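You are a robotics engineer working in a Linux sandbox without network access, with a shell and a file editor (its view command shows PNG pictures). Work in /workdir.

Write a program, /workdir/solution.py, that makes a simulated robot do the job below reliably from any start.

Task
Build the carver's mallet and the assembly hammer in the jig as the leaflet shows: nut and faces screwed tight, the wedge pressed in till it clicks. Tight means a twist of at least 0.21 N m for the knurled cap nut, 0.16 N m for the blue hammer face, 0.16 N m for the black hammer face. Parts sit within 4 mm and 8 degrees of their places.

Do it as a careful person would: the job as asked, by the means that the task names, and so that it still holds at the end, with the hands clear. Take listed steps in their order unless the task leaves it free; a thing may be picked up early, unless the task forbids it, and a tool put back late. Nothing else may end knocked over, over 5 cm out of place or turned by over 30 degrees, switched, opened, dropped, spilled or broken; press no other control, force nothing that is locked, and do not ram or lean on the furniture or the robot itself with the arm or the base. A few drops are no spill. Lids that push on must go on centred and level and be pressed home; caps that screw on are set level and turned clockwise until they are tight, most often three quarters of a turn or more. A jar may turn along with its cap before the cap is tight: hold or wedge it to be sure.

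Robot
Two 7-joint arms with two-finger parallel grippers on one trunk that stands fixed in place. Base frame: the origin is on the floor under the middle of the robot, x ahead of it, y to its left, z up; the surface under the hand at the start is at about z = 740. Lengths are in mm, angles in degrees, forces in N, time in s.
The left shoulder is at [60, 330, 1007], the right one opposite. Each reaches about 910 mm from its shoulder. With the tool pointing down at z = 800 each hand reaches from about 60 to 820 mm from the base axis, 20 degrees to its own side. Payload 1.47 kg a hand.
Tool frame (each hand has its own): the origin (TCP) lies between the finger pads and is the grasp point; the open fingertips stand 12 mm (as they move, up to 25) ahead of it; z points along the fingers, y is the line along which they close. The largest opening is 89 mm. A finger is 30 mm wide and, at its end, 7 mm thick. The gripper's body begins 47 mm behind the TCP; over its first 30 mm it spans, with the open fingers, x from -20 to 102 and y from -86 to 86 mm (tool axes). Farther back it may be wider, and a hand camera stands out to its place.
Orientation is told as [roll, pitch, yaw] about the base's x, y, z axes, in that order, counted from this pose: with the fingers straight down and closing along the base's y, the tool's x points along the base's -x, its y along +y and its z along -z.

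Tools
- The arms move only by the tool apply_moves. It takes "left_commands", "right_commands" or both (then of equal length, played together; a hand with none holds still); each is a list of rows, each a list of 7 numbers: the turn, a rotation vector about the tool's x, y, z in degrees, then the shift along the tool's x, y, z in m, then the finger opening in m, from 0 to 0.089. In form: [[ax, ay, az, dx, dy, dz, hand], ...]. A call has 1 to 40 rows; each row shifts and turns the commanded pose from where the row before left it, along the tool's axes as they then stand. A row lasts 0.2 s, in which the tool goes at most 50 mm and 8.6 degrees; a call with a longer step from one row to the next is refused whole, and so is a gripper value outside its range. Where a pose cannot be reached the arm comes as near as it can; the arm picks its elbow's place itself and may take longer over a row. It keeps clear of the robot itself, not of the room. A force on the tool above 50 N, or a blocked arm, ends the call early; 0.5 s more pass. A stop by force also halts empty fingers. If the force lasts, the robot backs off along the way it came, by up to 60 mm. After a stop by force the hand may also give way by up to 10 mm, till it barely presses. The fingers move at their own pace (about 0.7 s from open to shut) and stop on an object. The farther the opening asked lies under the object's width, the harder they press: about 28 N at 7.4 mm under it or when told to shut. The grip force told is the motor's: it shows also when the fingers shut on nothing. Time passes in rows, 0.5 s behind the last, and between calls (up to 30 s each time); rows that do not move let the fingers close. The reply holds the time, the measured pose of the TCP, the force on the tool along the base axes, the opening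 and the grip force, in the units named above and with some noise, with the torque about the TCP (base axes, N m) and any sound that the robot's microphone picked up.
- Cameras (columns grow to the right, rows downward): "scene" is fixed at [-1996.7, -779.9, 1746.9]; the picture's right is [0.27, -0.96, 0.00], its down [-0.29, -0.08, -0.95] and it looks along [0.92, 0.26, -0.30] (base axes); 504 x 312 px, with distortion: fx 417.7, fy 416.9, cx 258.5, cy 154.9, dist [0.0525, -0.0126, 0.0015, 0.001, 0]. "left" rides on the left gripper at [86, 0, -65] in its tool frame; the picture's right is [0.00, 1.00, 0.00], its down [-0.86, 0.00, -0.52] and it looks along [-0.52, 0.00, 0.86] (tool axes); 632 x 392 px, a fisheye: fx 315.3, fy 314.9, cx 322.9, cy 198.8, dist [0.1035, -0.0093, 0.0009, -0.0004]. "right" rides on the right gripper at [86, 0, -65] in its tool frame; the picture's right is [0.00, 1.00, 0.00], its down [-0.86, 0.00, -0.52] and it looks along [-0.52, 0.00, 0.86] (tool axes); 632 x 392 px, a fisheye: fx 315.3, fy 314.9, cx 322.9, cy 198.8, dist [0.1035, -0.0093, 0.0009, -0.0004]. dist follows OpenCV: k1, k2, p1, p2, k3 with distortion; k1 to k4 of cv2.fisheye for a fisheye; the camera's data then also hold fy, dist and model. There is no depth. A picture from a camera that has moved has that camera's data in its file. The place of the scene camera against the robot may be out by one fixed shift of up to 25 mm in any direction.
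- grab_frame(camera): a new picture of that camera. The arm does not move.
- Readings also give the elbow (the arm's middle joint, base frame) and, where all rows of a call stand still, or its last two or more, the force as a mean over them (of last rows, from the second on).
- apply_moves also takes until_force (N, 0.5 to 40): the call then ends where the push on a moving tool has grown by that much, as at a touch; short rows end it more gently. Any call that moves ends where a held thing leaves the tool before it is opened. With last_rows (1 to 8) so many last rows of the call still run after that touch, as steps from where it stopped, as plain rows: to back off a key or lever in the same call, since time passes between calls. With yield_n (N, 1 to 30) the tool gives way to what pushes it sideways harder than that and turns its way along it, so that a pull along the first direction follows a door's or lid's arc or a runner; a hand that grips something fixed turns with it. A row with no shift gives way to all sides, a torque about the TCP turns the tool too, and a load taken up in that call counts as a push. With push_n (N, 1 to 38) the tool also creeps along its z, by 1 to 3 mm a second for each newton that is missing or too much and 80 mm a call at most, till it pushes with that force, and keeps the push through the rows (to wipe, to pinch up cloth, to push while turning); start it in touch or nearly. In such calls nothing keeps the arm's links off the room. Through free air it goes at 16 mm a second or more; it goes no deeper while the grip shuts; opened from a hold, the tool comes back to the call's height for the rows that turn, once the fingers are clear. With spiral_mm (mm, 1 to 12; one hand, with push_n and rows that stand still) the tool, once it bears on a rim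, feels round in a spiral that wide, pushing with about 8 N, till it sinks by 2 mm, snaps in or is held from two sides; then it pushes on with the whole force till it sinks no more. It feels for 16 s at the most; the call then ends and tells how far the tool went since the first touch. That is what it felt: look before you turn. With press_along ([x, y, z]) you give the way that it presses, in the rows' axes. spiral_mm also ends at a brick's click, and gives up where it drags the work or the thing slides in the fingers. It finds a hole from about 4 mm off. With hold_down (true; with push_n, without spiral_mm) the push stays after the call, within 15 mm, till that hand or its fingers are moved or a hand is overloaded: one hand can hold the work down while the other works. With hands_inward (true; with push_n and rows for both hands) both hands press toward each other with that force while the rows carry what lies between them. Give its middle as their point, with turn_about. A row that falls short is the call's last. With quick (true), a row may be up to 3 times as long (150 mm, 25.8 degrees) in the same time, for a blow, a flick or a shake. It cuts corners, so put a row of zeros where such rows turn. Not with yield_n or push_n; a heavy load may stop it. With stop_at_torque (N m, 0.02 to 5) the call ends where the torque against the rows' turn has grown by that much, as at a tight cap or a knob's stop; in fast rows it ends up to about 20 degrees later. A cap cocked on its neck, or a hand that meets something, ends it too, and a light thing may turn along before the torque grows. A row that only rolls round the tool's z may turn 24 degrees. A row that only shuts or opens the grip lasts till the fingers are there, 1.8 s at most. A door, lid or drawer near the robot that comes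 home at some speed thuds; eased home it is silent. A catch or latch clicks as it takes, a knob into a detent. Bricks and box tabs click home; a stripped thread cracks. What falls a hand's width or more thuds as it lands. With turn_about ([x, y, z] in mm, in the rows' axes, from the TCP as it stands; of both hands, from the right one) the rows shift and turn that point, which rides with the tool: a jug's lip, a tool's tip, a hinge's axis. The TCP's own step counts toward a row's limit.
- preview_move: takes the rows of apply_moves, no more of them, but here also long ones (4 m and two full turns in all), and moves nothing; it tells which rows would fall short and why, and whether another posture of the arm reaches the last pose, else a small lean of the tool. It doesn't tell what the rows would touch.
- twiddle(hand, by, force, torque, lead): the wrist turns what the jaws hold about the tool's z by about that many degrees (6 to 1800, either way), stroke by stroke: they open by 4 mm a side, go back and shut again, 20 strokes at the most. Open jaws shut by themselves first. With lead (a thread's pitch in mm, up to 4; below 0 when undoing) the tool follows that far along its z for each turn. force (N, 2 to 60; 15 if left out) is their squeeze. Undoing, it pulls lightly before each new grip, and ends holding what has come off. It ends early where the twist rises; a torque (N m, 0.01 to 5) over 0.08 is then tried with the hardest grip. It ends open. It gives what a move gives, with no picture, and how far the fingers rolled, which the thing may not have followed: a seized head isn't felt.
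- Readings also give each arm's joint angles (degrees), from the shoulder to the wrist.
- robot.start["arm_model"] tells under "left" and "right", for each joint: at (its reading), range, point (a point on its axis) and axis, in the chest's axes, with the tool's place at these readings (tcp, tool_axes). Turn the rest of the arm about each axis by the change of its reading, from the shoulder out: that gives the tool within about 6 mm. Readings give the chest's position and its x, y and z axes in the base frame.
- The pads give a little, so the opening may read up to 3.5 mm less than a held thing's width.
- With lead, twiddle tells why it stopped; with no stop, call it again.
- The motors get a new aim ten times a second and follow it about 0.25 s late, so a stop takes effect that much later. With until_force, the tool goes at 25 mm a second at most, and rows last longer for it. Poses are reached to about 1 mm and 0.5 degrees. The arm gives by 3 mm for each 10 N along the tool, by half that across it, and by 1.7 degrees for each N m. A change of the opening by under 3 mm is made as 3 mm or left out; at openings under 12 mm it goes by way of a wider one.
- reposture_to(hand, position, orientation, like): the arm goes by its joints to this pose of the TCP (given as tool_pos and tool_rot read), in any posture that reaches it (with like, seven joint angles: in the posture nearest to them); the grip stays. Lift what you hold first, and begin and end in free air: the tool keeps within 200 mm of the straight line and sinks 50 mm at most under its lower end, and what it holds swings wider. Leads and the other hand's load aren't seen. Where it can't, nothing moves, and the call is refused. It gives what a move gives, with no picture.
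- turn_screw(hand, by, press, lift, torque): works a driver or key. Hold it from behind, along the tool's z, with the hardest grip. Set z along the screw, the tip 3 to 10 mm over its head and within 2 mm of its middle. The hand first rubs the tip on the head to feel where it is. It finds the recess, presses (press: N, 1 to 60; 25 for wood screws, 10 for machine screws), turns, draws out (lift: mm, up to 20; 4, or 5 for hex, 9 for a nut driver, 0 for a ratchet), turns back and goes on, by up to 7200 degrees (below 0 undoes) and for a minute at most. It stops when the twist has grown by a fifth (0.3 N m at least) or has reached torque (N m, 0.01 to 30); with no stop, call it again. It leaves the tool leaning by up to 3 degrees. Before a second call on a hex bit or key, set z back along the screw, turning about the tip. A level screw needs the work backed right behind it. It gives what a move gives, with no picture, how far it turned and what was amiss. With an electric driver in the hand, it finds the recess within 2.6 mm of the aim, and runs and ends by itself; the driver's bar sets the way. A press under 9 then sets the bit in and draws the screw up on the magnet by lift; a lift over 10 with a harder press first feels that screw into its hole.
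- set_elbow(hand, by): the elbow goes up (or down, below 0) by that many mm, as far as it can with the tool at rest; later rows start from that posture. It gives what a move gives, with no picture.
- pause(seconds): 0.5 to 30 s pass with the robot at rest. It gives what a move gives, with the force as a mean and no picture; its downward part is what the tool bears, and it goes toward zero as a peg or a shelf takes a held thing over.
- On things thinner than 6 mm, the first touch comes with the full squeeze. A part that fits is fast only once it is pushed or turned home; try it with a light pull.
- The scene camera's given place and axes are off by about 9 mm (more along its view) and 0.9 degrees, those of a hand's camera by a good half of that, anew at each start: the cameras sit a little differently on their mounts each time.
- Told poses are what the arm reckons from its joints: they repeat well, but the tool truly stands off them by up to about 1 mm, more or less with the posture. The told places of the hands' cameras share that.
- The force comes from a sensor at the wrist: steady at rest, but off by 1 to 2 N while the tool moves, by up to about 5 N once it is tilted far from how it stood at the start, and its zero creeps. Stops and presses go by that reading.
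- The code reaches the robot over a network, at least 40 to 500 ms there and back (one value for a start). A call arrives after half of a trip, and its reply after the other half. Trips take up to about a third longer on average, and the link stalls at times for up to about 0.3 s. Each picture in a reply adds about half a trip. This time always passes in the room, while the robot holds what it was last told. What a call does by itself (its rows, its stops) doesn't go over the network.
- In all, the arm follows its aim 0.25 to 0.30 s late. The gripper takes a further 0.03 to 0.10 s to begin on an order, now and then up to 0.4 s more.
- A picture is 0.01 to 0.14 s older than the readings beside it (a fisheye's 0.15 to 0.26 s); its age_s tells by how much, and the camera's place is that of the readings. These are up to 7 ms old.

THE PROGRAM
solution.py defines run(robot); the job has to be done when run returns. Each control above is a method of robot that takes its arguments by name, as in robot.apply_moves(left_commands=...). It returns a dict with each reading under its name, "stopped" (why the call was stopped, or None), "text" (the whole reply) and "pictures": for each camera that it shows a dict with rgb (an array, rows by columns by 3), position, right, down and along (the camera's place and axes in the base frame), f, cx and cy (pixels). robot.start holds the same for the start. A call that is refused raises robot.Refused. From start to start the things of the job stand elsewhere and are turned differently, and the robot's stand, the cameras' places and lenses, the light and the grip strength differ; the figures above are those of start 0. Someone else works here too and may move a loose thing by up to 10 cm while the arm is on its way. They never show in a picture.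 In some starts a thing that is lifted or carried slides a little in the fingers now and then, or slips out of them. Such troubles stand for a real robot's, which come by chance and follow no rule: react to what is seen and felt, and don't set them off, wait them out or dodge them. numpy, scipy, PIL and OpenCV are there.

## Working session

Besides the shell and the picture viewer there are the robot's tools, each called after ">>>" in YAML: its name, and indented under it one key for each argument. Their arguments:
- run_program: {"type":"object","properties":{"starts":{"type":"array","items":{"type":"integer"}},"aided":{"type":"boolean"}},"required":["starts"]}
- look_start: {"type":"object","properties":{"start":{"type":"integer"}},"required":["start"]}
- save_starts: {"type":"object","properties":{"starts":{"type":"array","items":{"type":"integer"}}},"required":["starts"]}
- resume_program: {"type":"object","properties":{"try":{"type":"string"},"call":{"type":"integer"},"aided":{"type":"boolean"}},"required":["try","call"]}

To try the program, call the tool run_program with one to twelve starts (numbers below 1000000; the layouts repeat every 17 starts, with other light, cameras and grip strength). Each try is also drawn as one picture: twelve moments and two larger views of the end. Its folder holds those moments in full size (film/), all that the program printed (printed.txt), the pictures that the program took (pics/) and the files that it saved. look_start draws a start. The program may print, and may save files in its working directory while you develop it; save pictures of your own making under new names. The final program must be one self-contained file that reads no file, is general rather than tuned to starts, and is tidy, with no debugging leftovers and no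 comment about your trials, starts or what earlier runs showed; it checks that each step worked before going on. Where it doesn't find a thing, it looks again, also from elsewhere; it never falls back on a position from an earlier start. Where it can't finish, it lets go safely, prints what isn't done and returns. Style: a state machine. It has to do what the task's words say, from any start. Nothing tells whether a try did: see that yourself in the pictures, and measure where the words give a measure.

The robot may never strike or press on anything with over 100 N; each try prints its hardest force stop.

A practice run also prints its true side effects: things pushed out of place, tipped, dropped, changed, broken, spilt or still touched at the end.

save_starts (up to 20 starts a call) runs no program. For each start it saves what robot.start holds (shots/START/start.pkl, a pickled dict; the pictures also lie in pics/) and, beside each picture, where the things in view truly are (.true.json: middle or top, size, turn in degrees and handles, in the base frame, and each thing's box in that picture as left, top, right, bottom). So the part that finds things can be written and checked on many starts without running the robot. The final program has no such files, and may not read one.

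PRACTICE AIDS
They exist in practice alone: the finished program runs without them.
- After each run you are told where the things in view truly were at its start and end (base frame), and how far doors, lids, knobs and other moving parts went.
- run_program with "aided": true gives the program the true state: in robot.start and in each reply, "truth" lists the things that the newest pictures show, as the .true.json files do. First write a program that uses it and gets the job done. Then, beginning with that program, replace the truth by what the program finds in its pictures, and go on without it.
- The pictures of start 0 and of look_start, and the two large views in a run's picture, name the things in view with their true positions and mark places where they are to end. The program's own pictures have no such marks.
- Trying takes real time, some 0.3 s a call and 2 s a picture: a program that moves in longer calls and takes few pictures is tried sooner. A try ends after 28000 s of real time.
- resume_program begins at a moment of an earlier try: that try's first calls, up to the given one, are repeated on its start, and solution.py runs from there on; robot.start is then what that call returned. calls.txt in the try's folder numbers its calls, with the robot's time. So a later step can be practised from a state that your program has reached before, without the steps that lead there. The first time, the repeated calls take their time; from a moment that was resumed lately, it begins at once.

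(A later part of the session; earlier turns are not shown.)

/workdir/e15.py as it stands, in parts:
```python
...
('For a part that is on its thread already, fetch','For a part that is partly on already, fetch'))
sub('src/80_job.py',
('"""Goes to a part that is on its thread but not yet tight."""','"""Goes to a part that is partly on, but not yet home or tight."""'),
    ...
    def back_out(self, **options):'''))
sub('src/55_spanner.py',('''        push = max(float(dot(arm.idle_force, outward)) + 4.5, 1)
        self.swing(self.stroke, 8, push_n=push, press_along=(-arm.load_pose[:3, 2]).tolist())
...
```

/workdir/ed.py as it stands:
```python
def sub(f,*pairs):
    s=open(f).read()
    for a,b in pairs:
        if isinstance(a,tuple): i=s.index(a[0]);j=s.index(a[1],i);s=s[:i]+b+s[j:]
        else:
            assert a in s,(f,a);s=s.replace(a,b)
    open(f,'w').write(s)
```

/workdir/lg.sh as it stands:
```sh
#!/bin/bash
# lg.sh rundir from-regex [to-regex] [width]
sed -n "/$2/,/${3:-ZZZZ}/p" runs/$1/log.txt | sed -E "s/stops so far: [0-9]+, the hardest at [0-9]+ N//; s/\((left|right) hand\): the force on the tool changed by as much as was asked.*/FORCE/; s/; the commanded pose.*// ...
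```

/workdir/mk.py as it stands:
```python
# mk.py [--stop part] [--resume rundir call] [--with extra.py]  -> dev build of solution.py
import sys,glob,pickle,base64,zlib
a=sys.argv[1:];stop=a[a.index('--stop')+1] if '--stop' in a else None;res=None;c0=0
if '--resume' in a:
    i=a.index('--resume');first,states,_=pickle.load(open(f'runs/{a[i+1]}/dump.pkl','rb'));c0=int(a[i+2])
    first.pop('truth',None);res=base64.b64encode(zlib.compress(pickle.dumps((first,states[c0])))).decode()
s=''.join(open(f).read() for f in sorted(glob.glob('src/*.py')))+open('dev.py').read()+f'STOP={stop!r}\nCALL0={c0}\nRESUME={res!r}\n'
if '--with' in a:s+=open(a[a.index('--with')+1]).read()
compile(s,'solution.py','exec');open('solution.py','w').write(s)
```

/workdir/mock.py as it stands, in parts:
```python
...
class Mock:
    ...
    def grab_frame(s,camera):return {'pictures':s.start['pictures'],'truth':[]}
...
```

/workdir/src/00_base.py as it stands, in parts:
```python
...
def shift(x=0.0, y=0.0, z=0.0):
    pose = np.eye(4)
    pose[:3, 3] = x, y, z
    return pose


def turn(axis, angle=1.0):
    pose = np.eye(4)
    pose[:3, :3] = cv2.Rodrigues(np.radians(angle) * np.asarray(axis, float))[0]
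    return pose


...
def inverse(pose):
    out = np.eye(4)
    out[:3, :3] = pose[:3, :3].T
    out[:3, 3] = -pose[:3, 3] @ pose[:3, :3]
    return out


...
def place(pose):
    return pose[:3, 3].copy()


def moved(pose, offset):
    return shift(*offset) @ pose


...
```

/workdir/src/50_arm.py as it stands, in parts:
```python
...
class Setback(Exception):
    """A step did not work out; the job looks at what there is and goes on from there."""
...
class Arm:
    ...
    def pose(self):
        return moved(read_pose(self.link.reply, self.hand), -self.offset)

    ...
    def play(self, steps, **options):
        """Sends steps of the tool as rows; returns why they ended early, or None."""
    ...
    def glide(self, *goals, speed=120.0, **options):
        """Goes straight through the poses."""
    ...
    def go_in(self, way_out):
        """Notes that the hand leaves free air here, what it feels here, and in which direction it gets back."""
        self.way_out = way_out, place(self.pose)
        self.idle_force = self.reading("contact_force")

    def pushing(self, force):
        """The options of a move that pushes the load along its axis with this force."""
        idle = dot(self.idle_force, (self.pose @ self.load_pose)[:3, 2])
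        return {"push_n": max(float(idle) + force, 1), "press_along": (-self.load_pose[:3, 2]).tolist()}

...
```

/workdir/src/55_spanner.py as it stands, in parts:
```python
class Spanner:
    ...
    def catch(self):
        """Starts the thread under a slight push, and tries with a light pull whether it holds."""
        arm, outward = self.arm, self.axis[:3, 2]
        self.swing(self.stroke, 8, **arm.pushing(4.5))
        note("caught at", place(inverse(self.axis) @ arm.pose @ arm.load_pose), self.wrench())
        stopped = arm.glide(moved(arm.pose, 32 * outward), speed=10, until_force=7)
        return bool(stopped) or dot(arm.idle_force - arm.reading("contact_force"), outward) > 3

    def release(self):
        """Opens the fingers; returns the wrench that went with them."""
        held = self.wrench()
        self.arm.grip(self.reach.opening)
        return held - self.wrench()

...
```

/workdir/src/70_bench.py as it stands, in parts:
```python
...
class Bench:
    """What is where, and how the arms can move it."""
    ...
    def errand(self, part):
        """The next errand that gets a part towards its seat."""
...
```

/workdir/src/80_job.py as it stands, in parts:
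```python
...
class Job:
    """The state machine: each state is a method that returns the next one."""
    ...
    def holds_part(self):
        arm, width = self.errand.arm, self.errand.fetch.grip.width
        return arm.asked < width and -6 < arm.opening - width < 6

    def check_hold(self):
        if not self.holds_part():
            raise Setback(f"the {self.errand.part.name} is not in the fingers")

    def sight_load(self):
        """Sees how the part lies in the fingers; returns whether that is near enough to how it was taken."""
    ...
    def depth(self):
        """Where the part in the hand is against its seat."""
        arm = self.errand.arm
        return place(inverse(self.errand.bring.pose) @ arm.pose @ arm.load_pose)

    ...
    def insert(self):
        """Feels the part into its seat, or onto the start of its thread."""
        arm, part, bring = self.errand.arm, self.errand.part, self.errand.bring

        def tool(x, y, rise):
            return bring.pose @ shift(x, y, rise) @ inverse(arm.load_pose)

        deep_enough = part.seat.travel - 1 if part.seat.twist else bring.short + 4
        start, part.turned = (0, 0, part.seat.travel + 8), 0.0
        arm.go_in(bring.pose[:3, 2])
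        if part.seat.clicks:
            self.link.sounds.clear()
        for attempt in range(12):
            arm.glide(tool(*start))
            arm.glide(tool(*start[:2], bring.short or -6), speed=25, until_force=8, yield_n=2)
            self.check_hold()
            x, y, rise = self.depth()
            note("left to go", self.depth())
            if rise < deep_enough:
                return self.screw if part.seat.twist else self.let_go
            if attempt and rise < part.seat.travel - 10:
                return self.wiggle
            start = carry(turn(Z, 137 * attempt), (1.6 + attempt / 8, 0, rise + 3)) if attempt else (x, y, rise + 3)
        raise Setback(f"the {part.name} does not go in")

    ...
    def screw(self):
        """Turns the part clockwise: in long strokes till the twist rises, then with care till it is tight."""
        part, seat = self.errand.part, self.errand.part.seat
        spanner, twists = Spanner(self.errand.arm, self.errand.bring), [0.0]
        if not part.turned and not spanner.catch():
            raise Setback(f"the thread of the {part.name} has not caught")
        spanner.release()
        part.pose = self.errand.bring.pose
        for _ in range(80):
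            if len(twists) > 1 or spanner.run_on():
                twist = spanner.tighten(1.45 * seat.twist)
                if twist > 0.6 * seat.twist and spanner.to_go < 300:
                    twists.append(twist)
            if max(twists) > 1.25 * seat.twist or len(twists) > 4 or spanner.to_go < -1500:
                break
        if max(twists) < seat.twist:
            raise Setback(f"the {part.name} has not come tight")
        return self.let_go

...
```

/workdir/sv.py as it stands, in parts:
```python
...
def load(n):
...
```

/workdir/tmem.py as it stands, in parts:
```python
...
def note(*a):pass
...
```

```bash
cd /workdir; cp -r src src_v9
cat > x_spi.py <<'E'

def x_insert(self):
    arm, part, bring = self.errand.arm, self.errand.part, self.errand.bring
    spy = self.link.robot
    def truth(tag):
        CALLS[0] += 1; T = {t['name']: t for t in spy.robot.grab_frame(camera=arm.hand)['truth']}
        note('TRUTH', tag, T['banded hammer head']['centre'], np.array(T['black hammer face']['centre']) - T['banded hammer head']['centre'], T['black hammer face']['tilt'])
    tool = lambda x, y, rise: moved(bring.pose @ shift(0, 0, rise) @ inverse(arm.load_pose), np.array([x, 0, y]))
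    arm.go_in(bring.pose[:3, 2])
    for x, y, push, mm in ((0, 0, 8, 7), (-2.5, 2.5, 8, 7), (1.5, -1, 5, 7), (-2.5, 2.5, 5, 7), (-7, 2.5, 5, 7), (-2.5, 7, 5, 9), (-2.5, -2.5, 8, 9), (3, 2.5, 8, 9)):
        arm.glide(tool(x, y, 17))
        arm.glide(tool(x, y, -6), speed=12, until_force=3)
        note('TRIAL', x, y, push, mm, self.depth()); truth('touch')
        arm.play([np.eye(4)] * 3, spiral_mm=mm, **arm.pushing(push))
        note('after', self.depth(), self.link.reply['text'][-500:].replace('\n', ' | ')); truth('spiral')
        arm.glide(moved(arm.pose, 18 * bring.pose[:3, 2]), speed=25, until_force=12)
        if not self.holds_part(): break
    self.sight_load()
    return None
Job.insert = x_insert
E
python3 mk.py --resume 031_start128 593 --with x_spi.py
```

```text
(no output)
```

>>> resume_program:
  try: "031_start128"
  call: 593
  aided: true

```text
start 128: the program ran to its end; ended at 1187 s after 50 calls; force stops 0; side effects: hammer barrel is still touched; hammer black is still touched; picture: runs/032_start128/film.png
truly, at the start (base frame, mm): round mallet handle middle [473.0, 140.0, 770.0], turned -87.0 degrees; brass cone middle [346.0, 17.0, 747.0], turned -146.0 degrees; brown head ring middle [320.0, 266.0, 746.0], turned -117.0 degrees; cream head ring middle [643.0, 172.0, 749.0], turned 128.0 degrees; red head ring middle [468.0, 374.0, 745.0], turned -149.0 degrees; yellow head ring middle [555.0, 216.0, 749.0], turned -90.0 degrees; black head ring middle [569.0, 301.0, 745.0], turned -32.0 degrees; orange head ring middle [453.0, 233.0, 748.0], turned 34.0 degrees; brass disc middle [311.0, 118.0, 744.0], turned -172.0 degrees; oval hammer handle middle [431.0, -225.0, 767.0], turned -80.0 degrees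; oval steel collar middle [669.0, -132.0, 746.0], turned -102.0 degrees; banded hammer head middle [458.0, -370.0, 762.0], turned 23.0 degrees; knurled cap nut middle [348.0, -85.0, 750.0], turned 108.0 degrees; red wedge middle [472.0, -489.0, 747.0], turned -134.0 degrees; blue hammer face middle [721.0, -373.0, 752.0], turned -153.0 degrees; black hammer face middle [664.0, -269.0, 752.0], turned -93.0 degrees
truly, at the end (base frame, mm): round mallet handle middle [570.0, 20.0, 869.0], turned 135.0 degrees; brown head ring middle [569.0, 20.0, 890.0], turned -139.0 degrees; orange head ring middle [570.0, 20.0, 960.0], turned 74.0 degrees; brass disc middle [570.0, 20.0, 972.0], turned 123.0 degrees; oval hammer handle middle [476.0, -127.0, 871.0], turned 87.0 degrees; banded hammer head middle [477.0, -133.0, 966.0], turned 95.0 degrees; knurled cap nut middle [570.0, 20.0, 986.0], turned -160.0 degrees; red wedge middle [477.0, -134.0, 987.0], turned 86.0 degrees; blue hammer face middle [721.0, -373.0, 752.0], turned -153.0 degrees; black hammer face middle [474.0, -56.0, 960.0], turned 129.0 degrees; hammer rest middle [422.0, -226.0, 753.0], turned -80.0 degrees; mallet rest middle [458.0, 137.0, 754.0], turned -86.0 degrees; slotted block middle [370.0, -350.0, 752.0], turned -90.0 degrees
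```

```bash
cd /workdir; ./lg.sh 032_start128 "== insert" ZZZ 420 | sed -E 's/# after (\[[^]]*\]).*/# after \1/; s/q \[[^]]*\]//'
```

```text
== insert black face left tilt 0 after call 593 cpu 1
594 1028.8 apply l 1 [475.7, -31.3, 965.4] F [-0.8, 0.9, -1.3] M [-0.16, -0.01, 0.12] o 45.9 24.8 
595 1030.6 apply l 10 {uf: 3} [476.1, -38.7, 965.3] F [-1.1, 1.2, -0.9] M [-0.14, -0.02, 0.12] o 45.9 24.4  STOP 5 FORCE
 # TRIAL 0 0 8 7 [-0.26 0.65 9.76]
 # TRUTH touch [474.0, -119.0, 966.0] [ 4. 66. -4.] 90
597 1044.1 apply l 3 {spiral_mm: 7, push_n: 8.904282194731135} [475.2, -48.1, 969.9] F [-0.7, 1.1, -0.8] M [-0.1, 0.01, 0.13] o 45.5 24.5 the left tool went since the first touch: [-1.6, -7.1, 4.3] STOP 3 (left hand): it sank and bears again, or is held from two sides
 # after [4.32 0.56 0.35]
 # TRUTH spiral [476.0, -124.0, 966.0] [ 1. 62. 1.] 90
599 1045.8 apply l 4 {uf: 12} [475.1, -30.1, 969.6] F [-0.7, 0.7, -1.2] M [-0.14, -0.02, 0.11] o 45.5 24.5 
600 1046.7 apply l 1 [473.3, -30.9, 968.9] F [-1.0, 0.8, -1.2] M [-0.14, -0.01, 0.16] o 45.5 24.5 
601 1048.9 apply l 10 {uf: 3} [472.8, -44.7, 967.3] F [-0.9, 1.6, -1.1] M [-0.15, -0.02, 0.15] o 45.5 24.6  STOP 8 FORCE
 # TRIAL -2.5 2.5 8 7 [ 2.43 -2.16 3.75]
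 # TRUTH touch [476.0, -125.0, 967.0] [-1. 66. -3.] 90
603 1066.4 apply l 3 {spiral_mm: 7, push_n: 8.893748980387626} [475.6, -52.3, 971.9] F [-0.9, 1.2, -1.8] M [-0.11, -0.02, 0.13] o 45.9 24.5 the left tool went since the first touch: [1.8, -5.9, 4.7] STOP 3 (left hand): it sank and bears again, or is held from two sides
 # after [ 5.92 1.77 -3.86]
 # TRUTH spiral [477.0, -127.0, 967.0] [ 0. 61. 2.] 92
605 1068.1 apply l 4 {uf: 12} [475.4, -34.2, 972.3] F [-0.6, 0.8, -1.2] M [-0.15, -0.02, 0.1] o 45.9 24.3 
606 1069.0 apply l 1 [476.6, -31.8, 965.4] F [-0.9, 0.8, 0.8] M [-0.04, -0.16, 0.15] o 45.9 24.3 
607 1070.8 apply l 10 {uf: 3} [477.5, -38.3, 965.3] F [-1.2, 1.1, 1.5] M [-0.02, -0.21, 0.18] o 45.9 24.2  STOP 5 FORCE
 # TRIAL 1.5 -1 5 7 [-0.77 1.89 10.16]
 # TRUTH touch [477.0, -127.0, 966.0] [ 2. 75. -4.] 92
609 1090.1 apply l 3 {spiral_mm: 7, push_n: 5.893703939882593} [475.5, -54.4, 970.3] F [-0.7, 1.6, -0.6] M [-0.11, -0.04, 0.15] o 45.5 24.4 the left tool went since the first touch: [-2.1, -5.9, 7.0] STOP 3 (left hand): it sank and bears again, or is held from two sides
 # after [ 5.43 1.49 -5.94]
 # TRUTH spiral [477.0, -129.0, 967.0] [ 0. 61. 1.] 91
611 1092.0 apply l 4 {uf: 12} [475.5, -36.1, 970.1] F [-1.0, 0.4, -1.3] M [-0.14, -0.01, 0.11] o 45.5 24.5 
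612 1092.9 apply l 1 [472.6, -32.0, 967.5] F [-0.9, 0.6, -1.3] M [-0.15, -0.02, 0.15] o 45.5 24.1 
613 1095.6 apply l 10 {uf: 3} [472.8, -50.3, 968.3] F [-0.9, 1.3, -1.1] M [-0.15, -0.02, 0.12] o 45.5 24.0  STOP 10 FORCE
 # TRIAL -2.5 2.5 5 7 [ 3.54 -1.69 -1.86]
 # TRUTH touch [477.0, -130.0, 967.0] [-2. 67. -1.] 93
615 1103.3 apply l 3 {spiral_mm: 7, push_n: 5.909690197507794} [477.2, -57.7, 972.0] F [-1.0, 1.9, -1.7] M [-0.11, 0.0, 0.11] o 45.5 24.3 the left tool went since the first touch: [3.5, -6.4, 3.7] STOP 3 (left hand): it sank and bears again, or is held from two sides
 # after [ 5.94 3.16 -9.26]
 # TRUTH spiral [478.0, -132.0, 967.0] [ 1. 61. 2.] 92
617 1105.1 apply l 4 {uf: 12} [477.2, -40.1, 971.9] F [-0.8, 0.9, -1.3] M [-0.16, -0.02, 0.13] o 45.5 24.1 
618 1105.9 apply l 1 [467.9, -31.6, 967.6] F [-0.8, 0.7, -1.3] M [-0.15, -0.02, 0.13] o 45.5 23.8 
619 1108.7 apply l 10 {uf: 3} [469.6, -53.1, 967.6] F [-1.8, 3.2, -1.2] M [-0.18, -0.02, 0.11] o 45.5 23.8 
 # TRIAL -7 2.5 5 7 [ 3.58 -5.02 -4.66]
 # TRUTH touch [478.0, -133.0, 967.0] [-7. 67. -2.] 92
621 1126.2 apply l 3 {spiral_mm: 7, push_n: 5.903369001395387} [474.7, -55.3, 972.5] F [0.0, 4.4, -2.1] M [-0.14, -0.02, 0.2] o 45.5 24.6 the left tool went since the first touch: [5.3, -1.9, 4.8]
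 # after [ 6.88 1.26 -6.86]
 # TRUTH spiral [477.0, -133.0, 967.0] [ 0. 65. 3.] 92
623 1128.0 apply l 4 {uf: 12} [473.5, -38.8, 973.2] F [-0.8, 0.7, -1.1] M [-0.13, -0.02, 0.13] o 45.5 24.0 
624 1128.8 apply l 1 [472.6, -32.1, 972.3] F [-0.9, 0.5, -1.2] M [-0.14, -0.02, 0.14] o 45.5 24.7 
625 1131.5 apply l 10 {uf: 3} [472.6, -53.3, 972.2] F [-0.9, 1.2, -0.9] M [-0.16, -0.02, 0.13] o 45.5 24.7 
 # TRIAL -2.5 7 5 9 [ 7.1 -0.85 -4.87]
 # TRUTH touch [478.0, -133.0, 967.0] [-3. 67. 2.] 92
627 1137.9 apply l 3 {spiral_mm: 9, push_n: 5.902394877859344} [476.3, -58.7, 972.8] F [-1.1, 2.2, -1.2] M [-0.14, -0.01, 0.14] o 45.5 24.4 the left tool went since the first touch: [2.8, -4.9, 1.0] STOP 3 (left hand): it sank and bears again, or is held from two sides
 # after [ 6.43 2.57 -10.26]
 # TRUTH spiral [477.0, -133.0, 967.0] [ 1. 61. 3.] 93
629 1139.7 apply l 4 {uf: 12} [477.2, -40.9, 973.1] F [-0.8, 0.7, -1.2] M [-0.13, -0.02, 0.13] o 45.5 24.9 
630 1140.5 apply l 1 [472.3, -31.8, 962.4] F [-1.1, 0.9, -1.3] M [-0.15, -0.02, 0.16] o 45.5 24.1 
631 1143.2 apply l 10 {uf: 3} [473.5, -54.1, 963.0] F [-1.8, 3.2, -0.8] M [-0.14, -0.02, 0.12] o 45.5 25.0 
 # TRIAL -2.5 -2.5 8 9 [-1.84 -2.58 -5.64]
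 # TRUTH touch [478.0, -134.0, 967.0] [-3. 67. -7.] 92
633 1160.8 apply l 3 {spiral_mm: 9, push_n: 8.897631934450835} [469.4, -57.1, 958.5] F [-0.8, 7.8, -0.2] M [-0.23, -0.03, 0.15] o 45.5 24.1 the left tool went since the first touch: [-4.2, -2.8, -4.4]
 # after [-5.12 -7.52 -8.64]
 # TRUTH spiral [477.0, -134.0, 966.0] [ -6. 64. -11.] 82
635 1162.5 apply l 4 {uf: 12} [468.3, -42.8, 959.2] F [-0.5, 0.6, -1.0] M [-0.11, -0.02, 0.09] o 45.5 24.0 
636 1163.3 apply l 1 [478.5, -31.9, 967.7] F [-0.8, 0.5, -1.0] M [-0.12, -0.02, 0.13] o 45.5 24.5 
637 1166.0 apply l 10 {uf: 3} [478.2, -54.6, 967.0] F [-0.7, 0.7, -1.3] M [-0.14, -0.01, 0.11] o 45.5 24.2 
 # TRIAL 3 2.5 8 9 [ 0.79 3.18 -6.14]
 # TRUTH touch [477.0, -133.0, 966.0] [ 3. 66. -3.] 82
639 1183.6 apply l 3 {spiral_mm: 9, push_n: 8.906702926123149} [475.4, -57.6, 964.7] F [1.4, 8.9, 1.1] M [-0.22, -0.01, 0.16] o 45.5 24.1 the left tool went since the first touch: [-4.0, -1.0, -2.3]
 # after [-0.71 0.15 -9.14]
 # TRUTH spiral [477.0, -135.0, 966.0] [ 0. 65. -5.] 80
641 1185.3 apply l 4 {uf: 12} [472.1, -43.7, 964.1] F [-0.6, 1.0, -1.2] M [-0.13, -0.02, 0.1] o 45.5 24.0 
642 1186.5 pause l [472.2, -43.9, 964.1] F [-0.5, 0.8, -1.2] M [-0.14, -0.02, 0.08] o 45.5 24.4 
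643 pic left view 0
 # in hand [-2.4 0.4 -0.97] [-0.17 11.1 0.02] 0.849
 # SLID
```

```bash
cd /workdir; cat > e16.py <<'E'
from ed import sub
sub('src/55_spanner.py',
('''    def release(self):''','''    def feel_for_bolt(self):
        """Turns back, sets the part on the bolt's end and feels round till it sinks, which shows where the axis is."""
        arm, outward = self.arm, self.axis[:3, 2]
        tool, arm.load.turned = self.axis @ inverse(arm.load_pose), 0.0
        arm.glide(moved(tool, 22 * outward))
        arm.glide(moved(tool, -12 * outward), speed=12, until_force=3)
        if arm.play([np.eye(4)] * 3, spiral_mm=7, **arm.pushing(5)):
            x, y, z = place(inverse(self.axis) @ arm.pose @ arm.load_pose)
            self.axis = self.axis @ shift(x, y, min(z - 1.5, 0))
            note("sank at", x, y, z)

    def release(self):'''))
sub('src/80_job.py',
('''        if not part.turned and not spanner.catch():
            raise Setback(f"the thread of the {part.name} has not caught")
''','''        if not part.turned and not spanner.catch():
            self.check_hold()
            spanner.feel_for_bolt()
            if not spanner.catch():
                raise Setback(f"the thread of the {part.name} has not caught")
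'''),
('''        deep_enough = part.seat.travel - 1 if part.seat.twist else bring.short + 4
''',''),
('''            if rise < deep_enough:
''','''            if rise < (part.seat.travel - 1 + attempt / 2 if part.seat.twist else bring.short + 4):
'''))
E
python3 e16.py; diff -r src src_v9
cat > x_off.py <<'E'

old_choose, old_insert, old_screw = Job.choose, Job.insert, Job.screw
SHIFT = {}; SEEN_ONCE = set()
def x_choose(self):
    b = self.bench
    for a in list(SHIFT): a.offset = a.offset - SHIFT.pop(a)
    if not hasattr(self, 'R'):
        self.R = np.random.default_rng(int(np.sum(self.link.robot.start['pictures']['left']['rgb'][::7, ::7])))
        keep = ('mallet handle', 'cap nut') if self.R.random() < 0.4 else ('hammer handle', 'collar', 'hammer head', 'wedge', 'black face', 'blue face')
        self.skipped = [p for p in b.to_do if p.name not in keep]
        Bench.to_do = property(lambda bench: [p for p in bench.parts if p not in bench.done and p.name in keep])
    return old_choose(self) if self.tries < 4 and self.link.reply['time'] < 800 else None
def x_insert(self):
    arm, part, bring = self.errand.arm, self.errand.part, self.errand.bring
    if not part.seat.twist or part in SEEN_ONCE: return old_insert(self)
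    SEEN_ONCE.add(part)
    off = turn(Z, self.R.uniform(0, 360))[:3, 0] * self.R.uniform(3.8, 5)
    SHIFT[arm] = bring.pose[:3, :3] @ off; arm.offset = arm.offset + SHIFT[arm]; note('INJECT', off)
    tool = lambda rise: bring.pose @ shift(0, 0, rise) @ inverse(arm.load_pose)
    part.turned = 0.0; arm.go_in(bring.pose[:3, 2])
    arm.glide(tool(part.seat.travel + 8)); arm.glide(tool(-6), speed=25, until_force=8, yield_n=2)
    self.check_hold(); note('left to go', self.depth())
    return self.screw
Job.insert, Job.choose = x_insert, x_choose
E
grep -n "def to_do" -B1 -A8 src/70_bench.py; grep -n "def missing" -B1 -A4 src/70_bench.py; grep -n "def stays_in_reach" -A16 src/70_bench.py; grep -n "def tick_off" -A14 src/70_bench.py
```

```text
diff -r src/55_spanner.py src_v9/55_spanner.py
42,52d41
<     def feel_for_bolt(self):
<         """Turns back, sets the part on the bolt's end and feels round till it sinks, which shows where the axis is."""
<         arm, outward = self.arm, self.axis[:3, 2]
<         tool, arm.load.turned = self.axis @ inverse(arm.load_pose), 0.0
<         arm.glide(moved(tool, 22 * outward))
<         arm.glide(moved(tool, -12 * outward), speed=12, until_force=3)
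<         if arm.play([np.eye(4)] * 3, spiral_mm=7, **arm.pushing(5)):
<             x, y, z = place(inverse(self.axis) @ arm.pose @ arm.load_pose)
<             self.axis = self.axis @ shift(x, y, min(z - 1.5, 0))
<             note("sank at", x, y, z)
< 
diff -r src/80_job.py src_v9/80_job.py
287a288
>         deep_enough = part.seat.travel - 1 if part.seat.twist else bring.short + 4
298c299
<             if rise < (part.seat.travel - 1 + attempt / 2 if part.seat.twist else bring.short + 4):
---
>             if rise < deep_enough:
321,324c322
<             self.check_hold()
<             spanner.feel_for_bolt()
<             if not spanner.catch():
<                 raise Setback(f"the thread of the {part.name} has not caught")
---
>             raise Setback(f"the thread of the {part.name} has not caught")
60-    @property
61:    def to_do(self):
62-        return [part for part in self.parts if part not in self.done]
63-
64-    @property
65-    def missing(self):
66-        return [part for part in self.to_do if part.pose is None]
67-
68-    def seat_pose(self, part):
69-        base = part.seat.base
64-    @property
65:    def missing(self):
66-        return [part for part in self.to_do if part.pose is None]
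67-
68-    def seat_pose(self, part):
69-        base = part.seat.base
228:    def stays_in_reach(self, part):
229-        room = self.room(part, at_its_turn=True)
230-        return any(self.reach_on_table(arm, grip, part.alike(part.pose), room)
231-                   for grip in part.grips + part.spare_grips for arm in self.arms
232-                   if length((part.middle(part.pose) - arm.chain.shoulder)[:2]) < self.FAIR_REACH)
233-
234-    def spare_places(self, part):
235-        """Poses on the bare mat, those first that are roomy and near the middle of both arms' reach."""
236-        room = self.room(part)
237-        gaps = room.gaps(np.c_[self.bare + 5 * Z, np.zeros(len(self.bare))])
238-        off_middle = sum(abs(length((self.bare - arm.chain.shoulder)[:, :2]) - 520) for arm in self.arms)
239-        merit = np.where(gaps > 42, np.minimum(gaps, 65) - 0.1 * off_middle, -np.inf)
240-        for _ in range(16):
241-            if np.isfinite(np.max(merit)):
242-                spot = self.bare[np.argmax(merit)]
243-                merit[length(self.bare - spot) < 90] = -np.inf
244-                for yaw in np.arange(0, 360 / part.folds_from_above(part.lies), 45):
132:    def tick_off(self, part):
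133-        part.pose = self.seat_pose(part)
134-        self.done.append(part)
135-
136-    def shows_seated(self, part, view):
137-        seat, standing = self.seat_pose(part), placed([self.jig, *self.done])
138-        _, support = fit([view], part.shape, seat, (3, 3, 0.1, 1, 1, 2), (8, 5, 3, 2, 2), standing)
139-        note("seated", support)
140-        return support > 0.5
141-
142-    def lean(self, view):
143-        """How the hammer is seen to lean in its socket, as it does under one face alone."""
144-        hammer = self.head.seat.base
145-        cluster = Cluster([(part.shape, part.pose) for part in self.done[self.done.index(self.head):]])
146-        seeds = [hammer.pose @ turn((x, y, 0)) @ inverse(hammer.pose)
```

```bash
cd /workdir; python3 mk.py --with x_off.py
```

```text
(no output)
```

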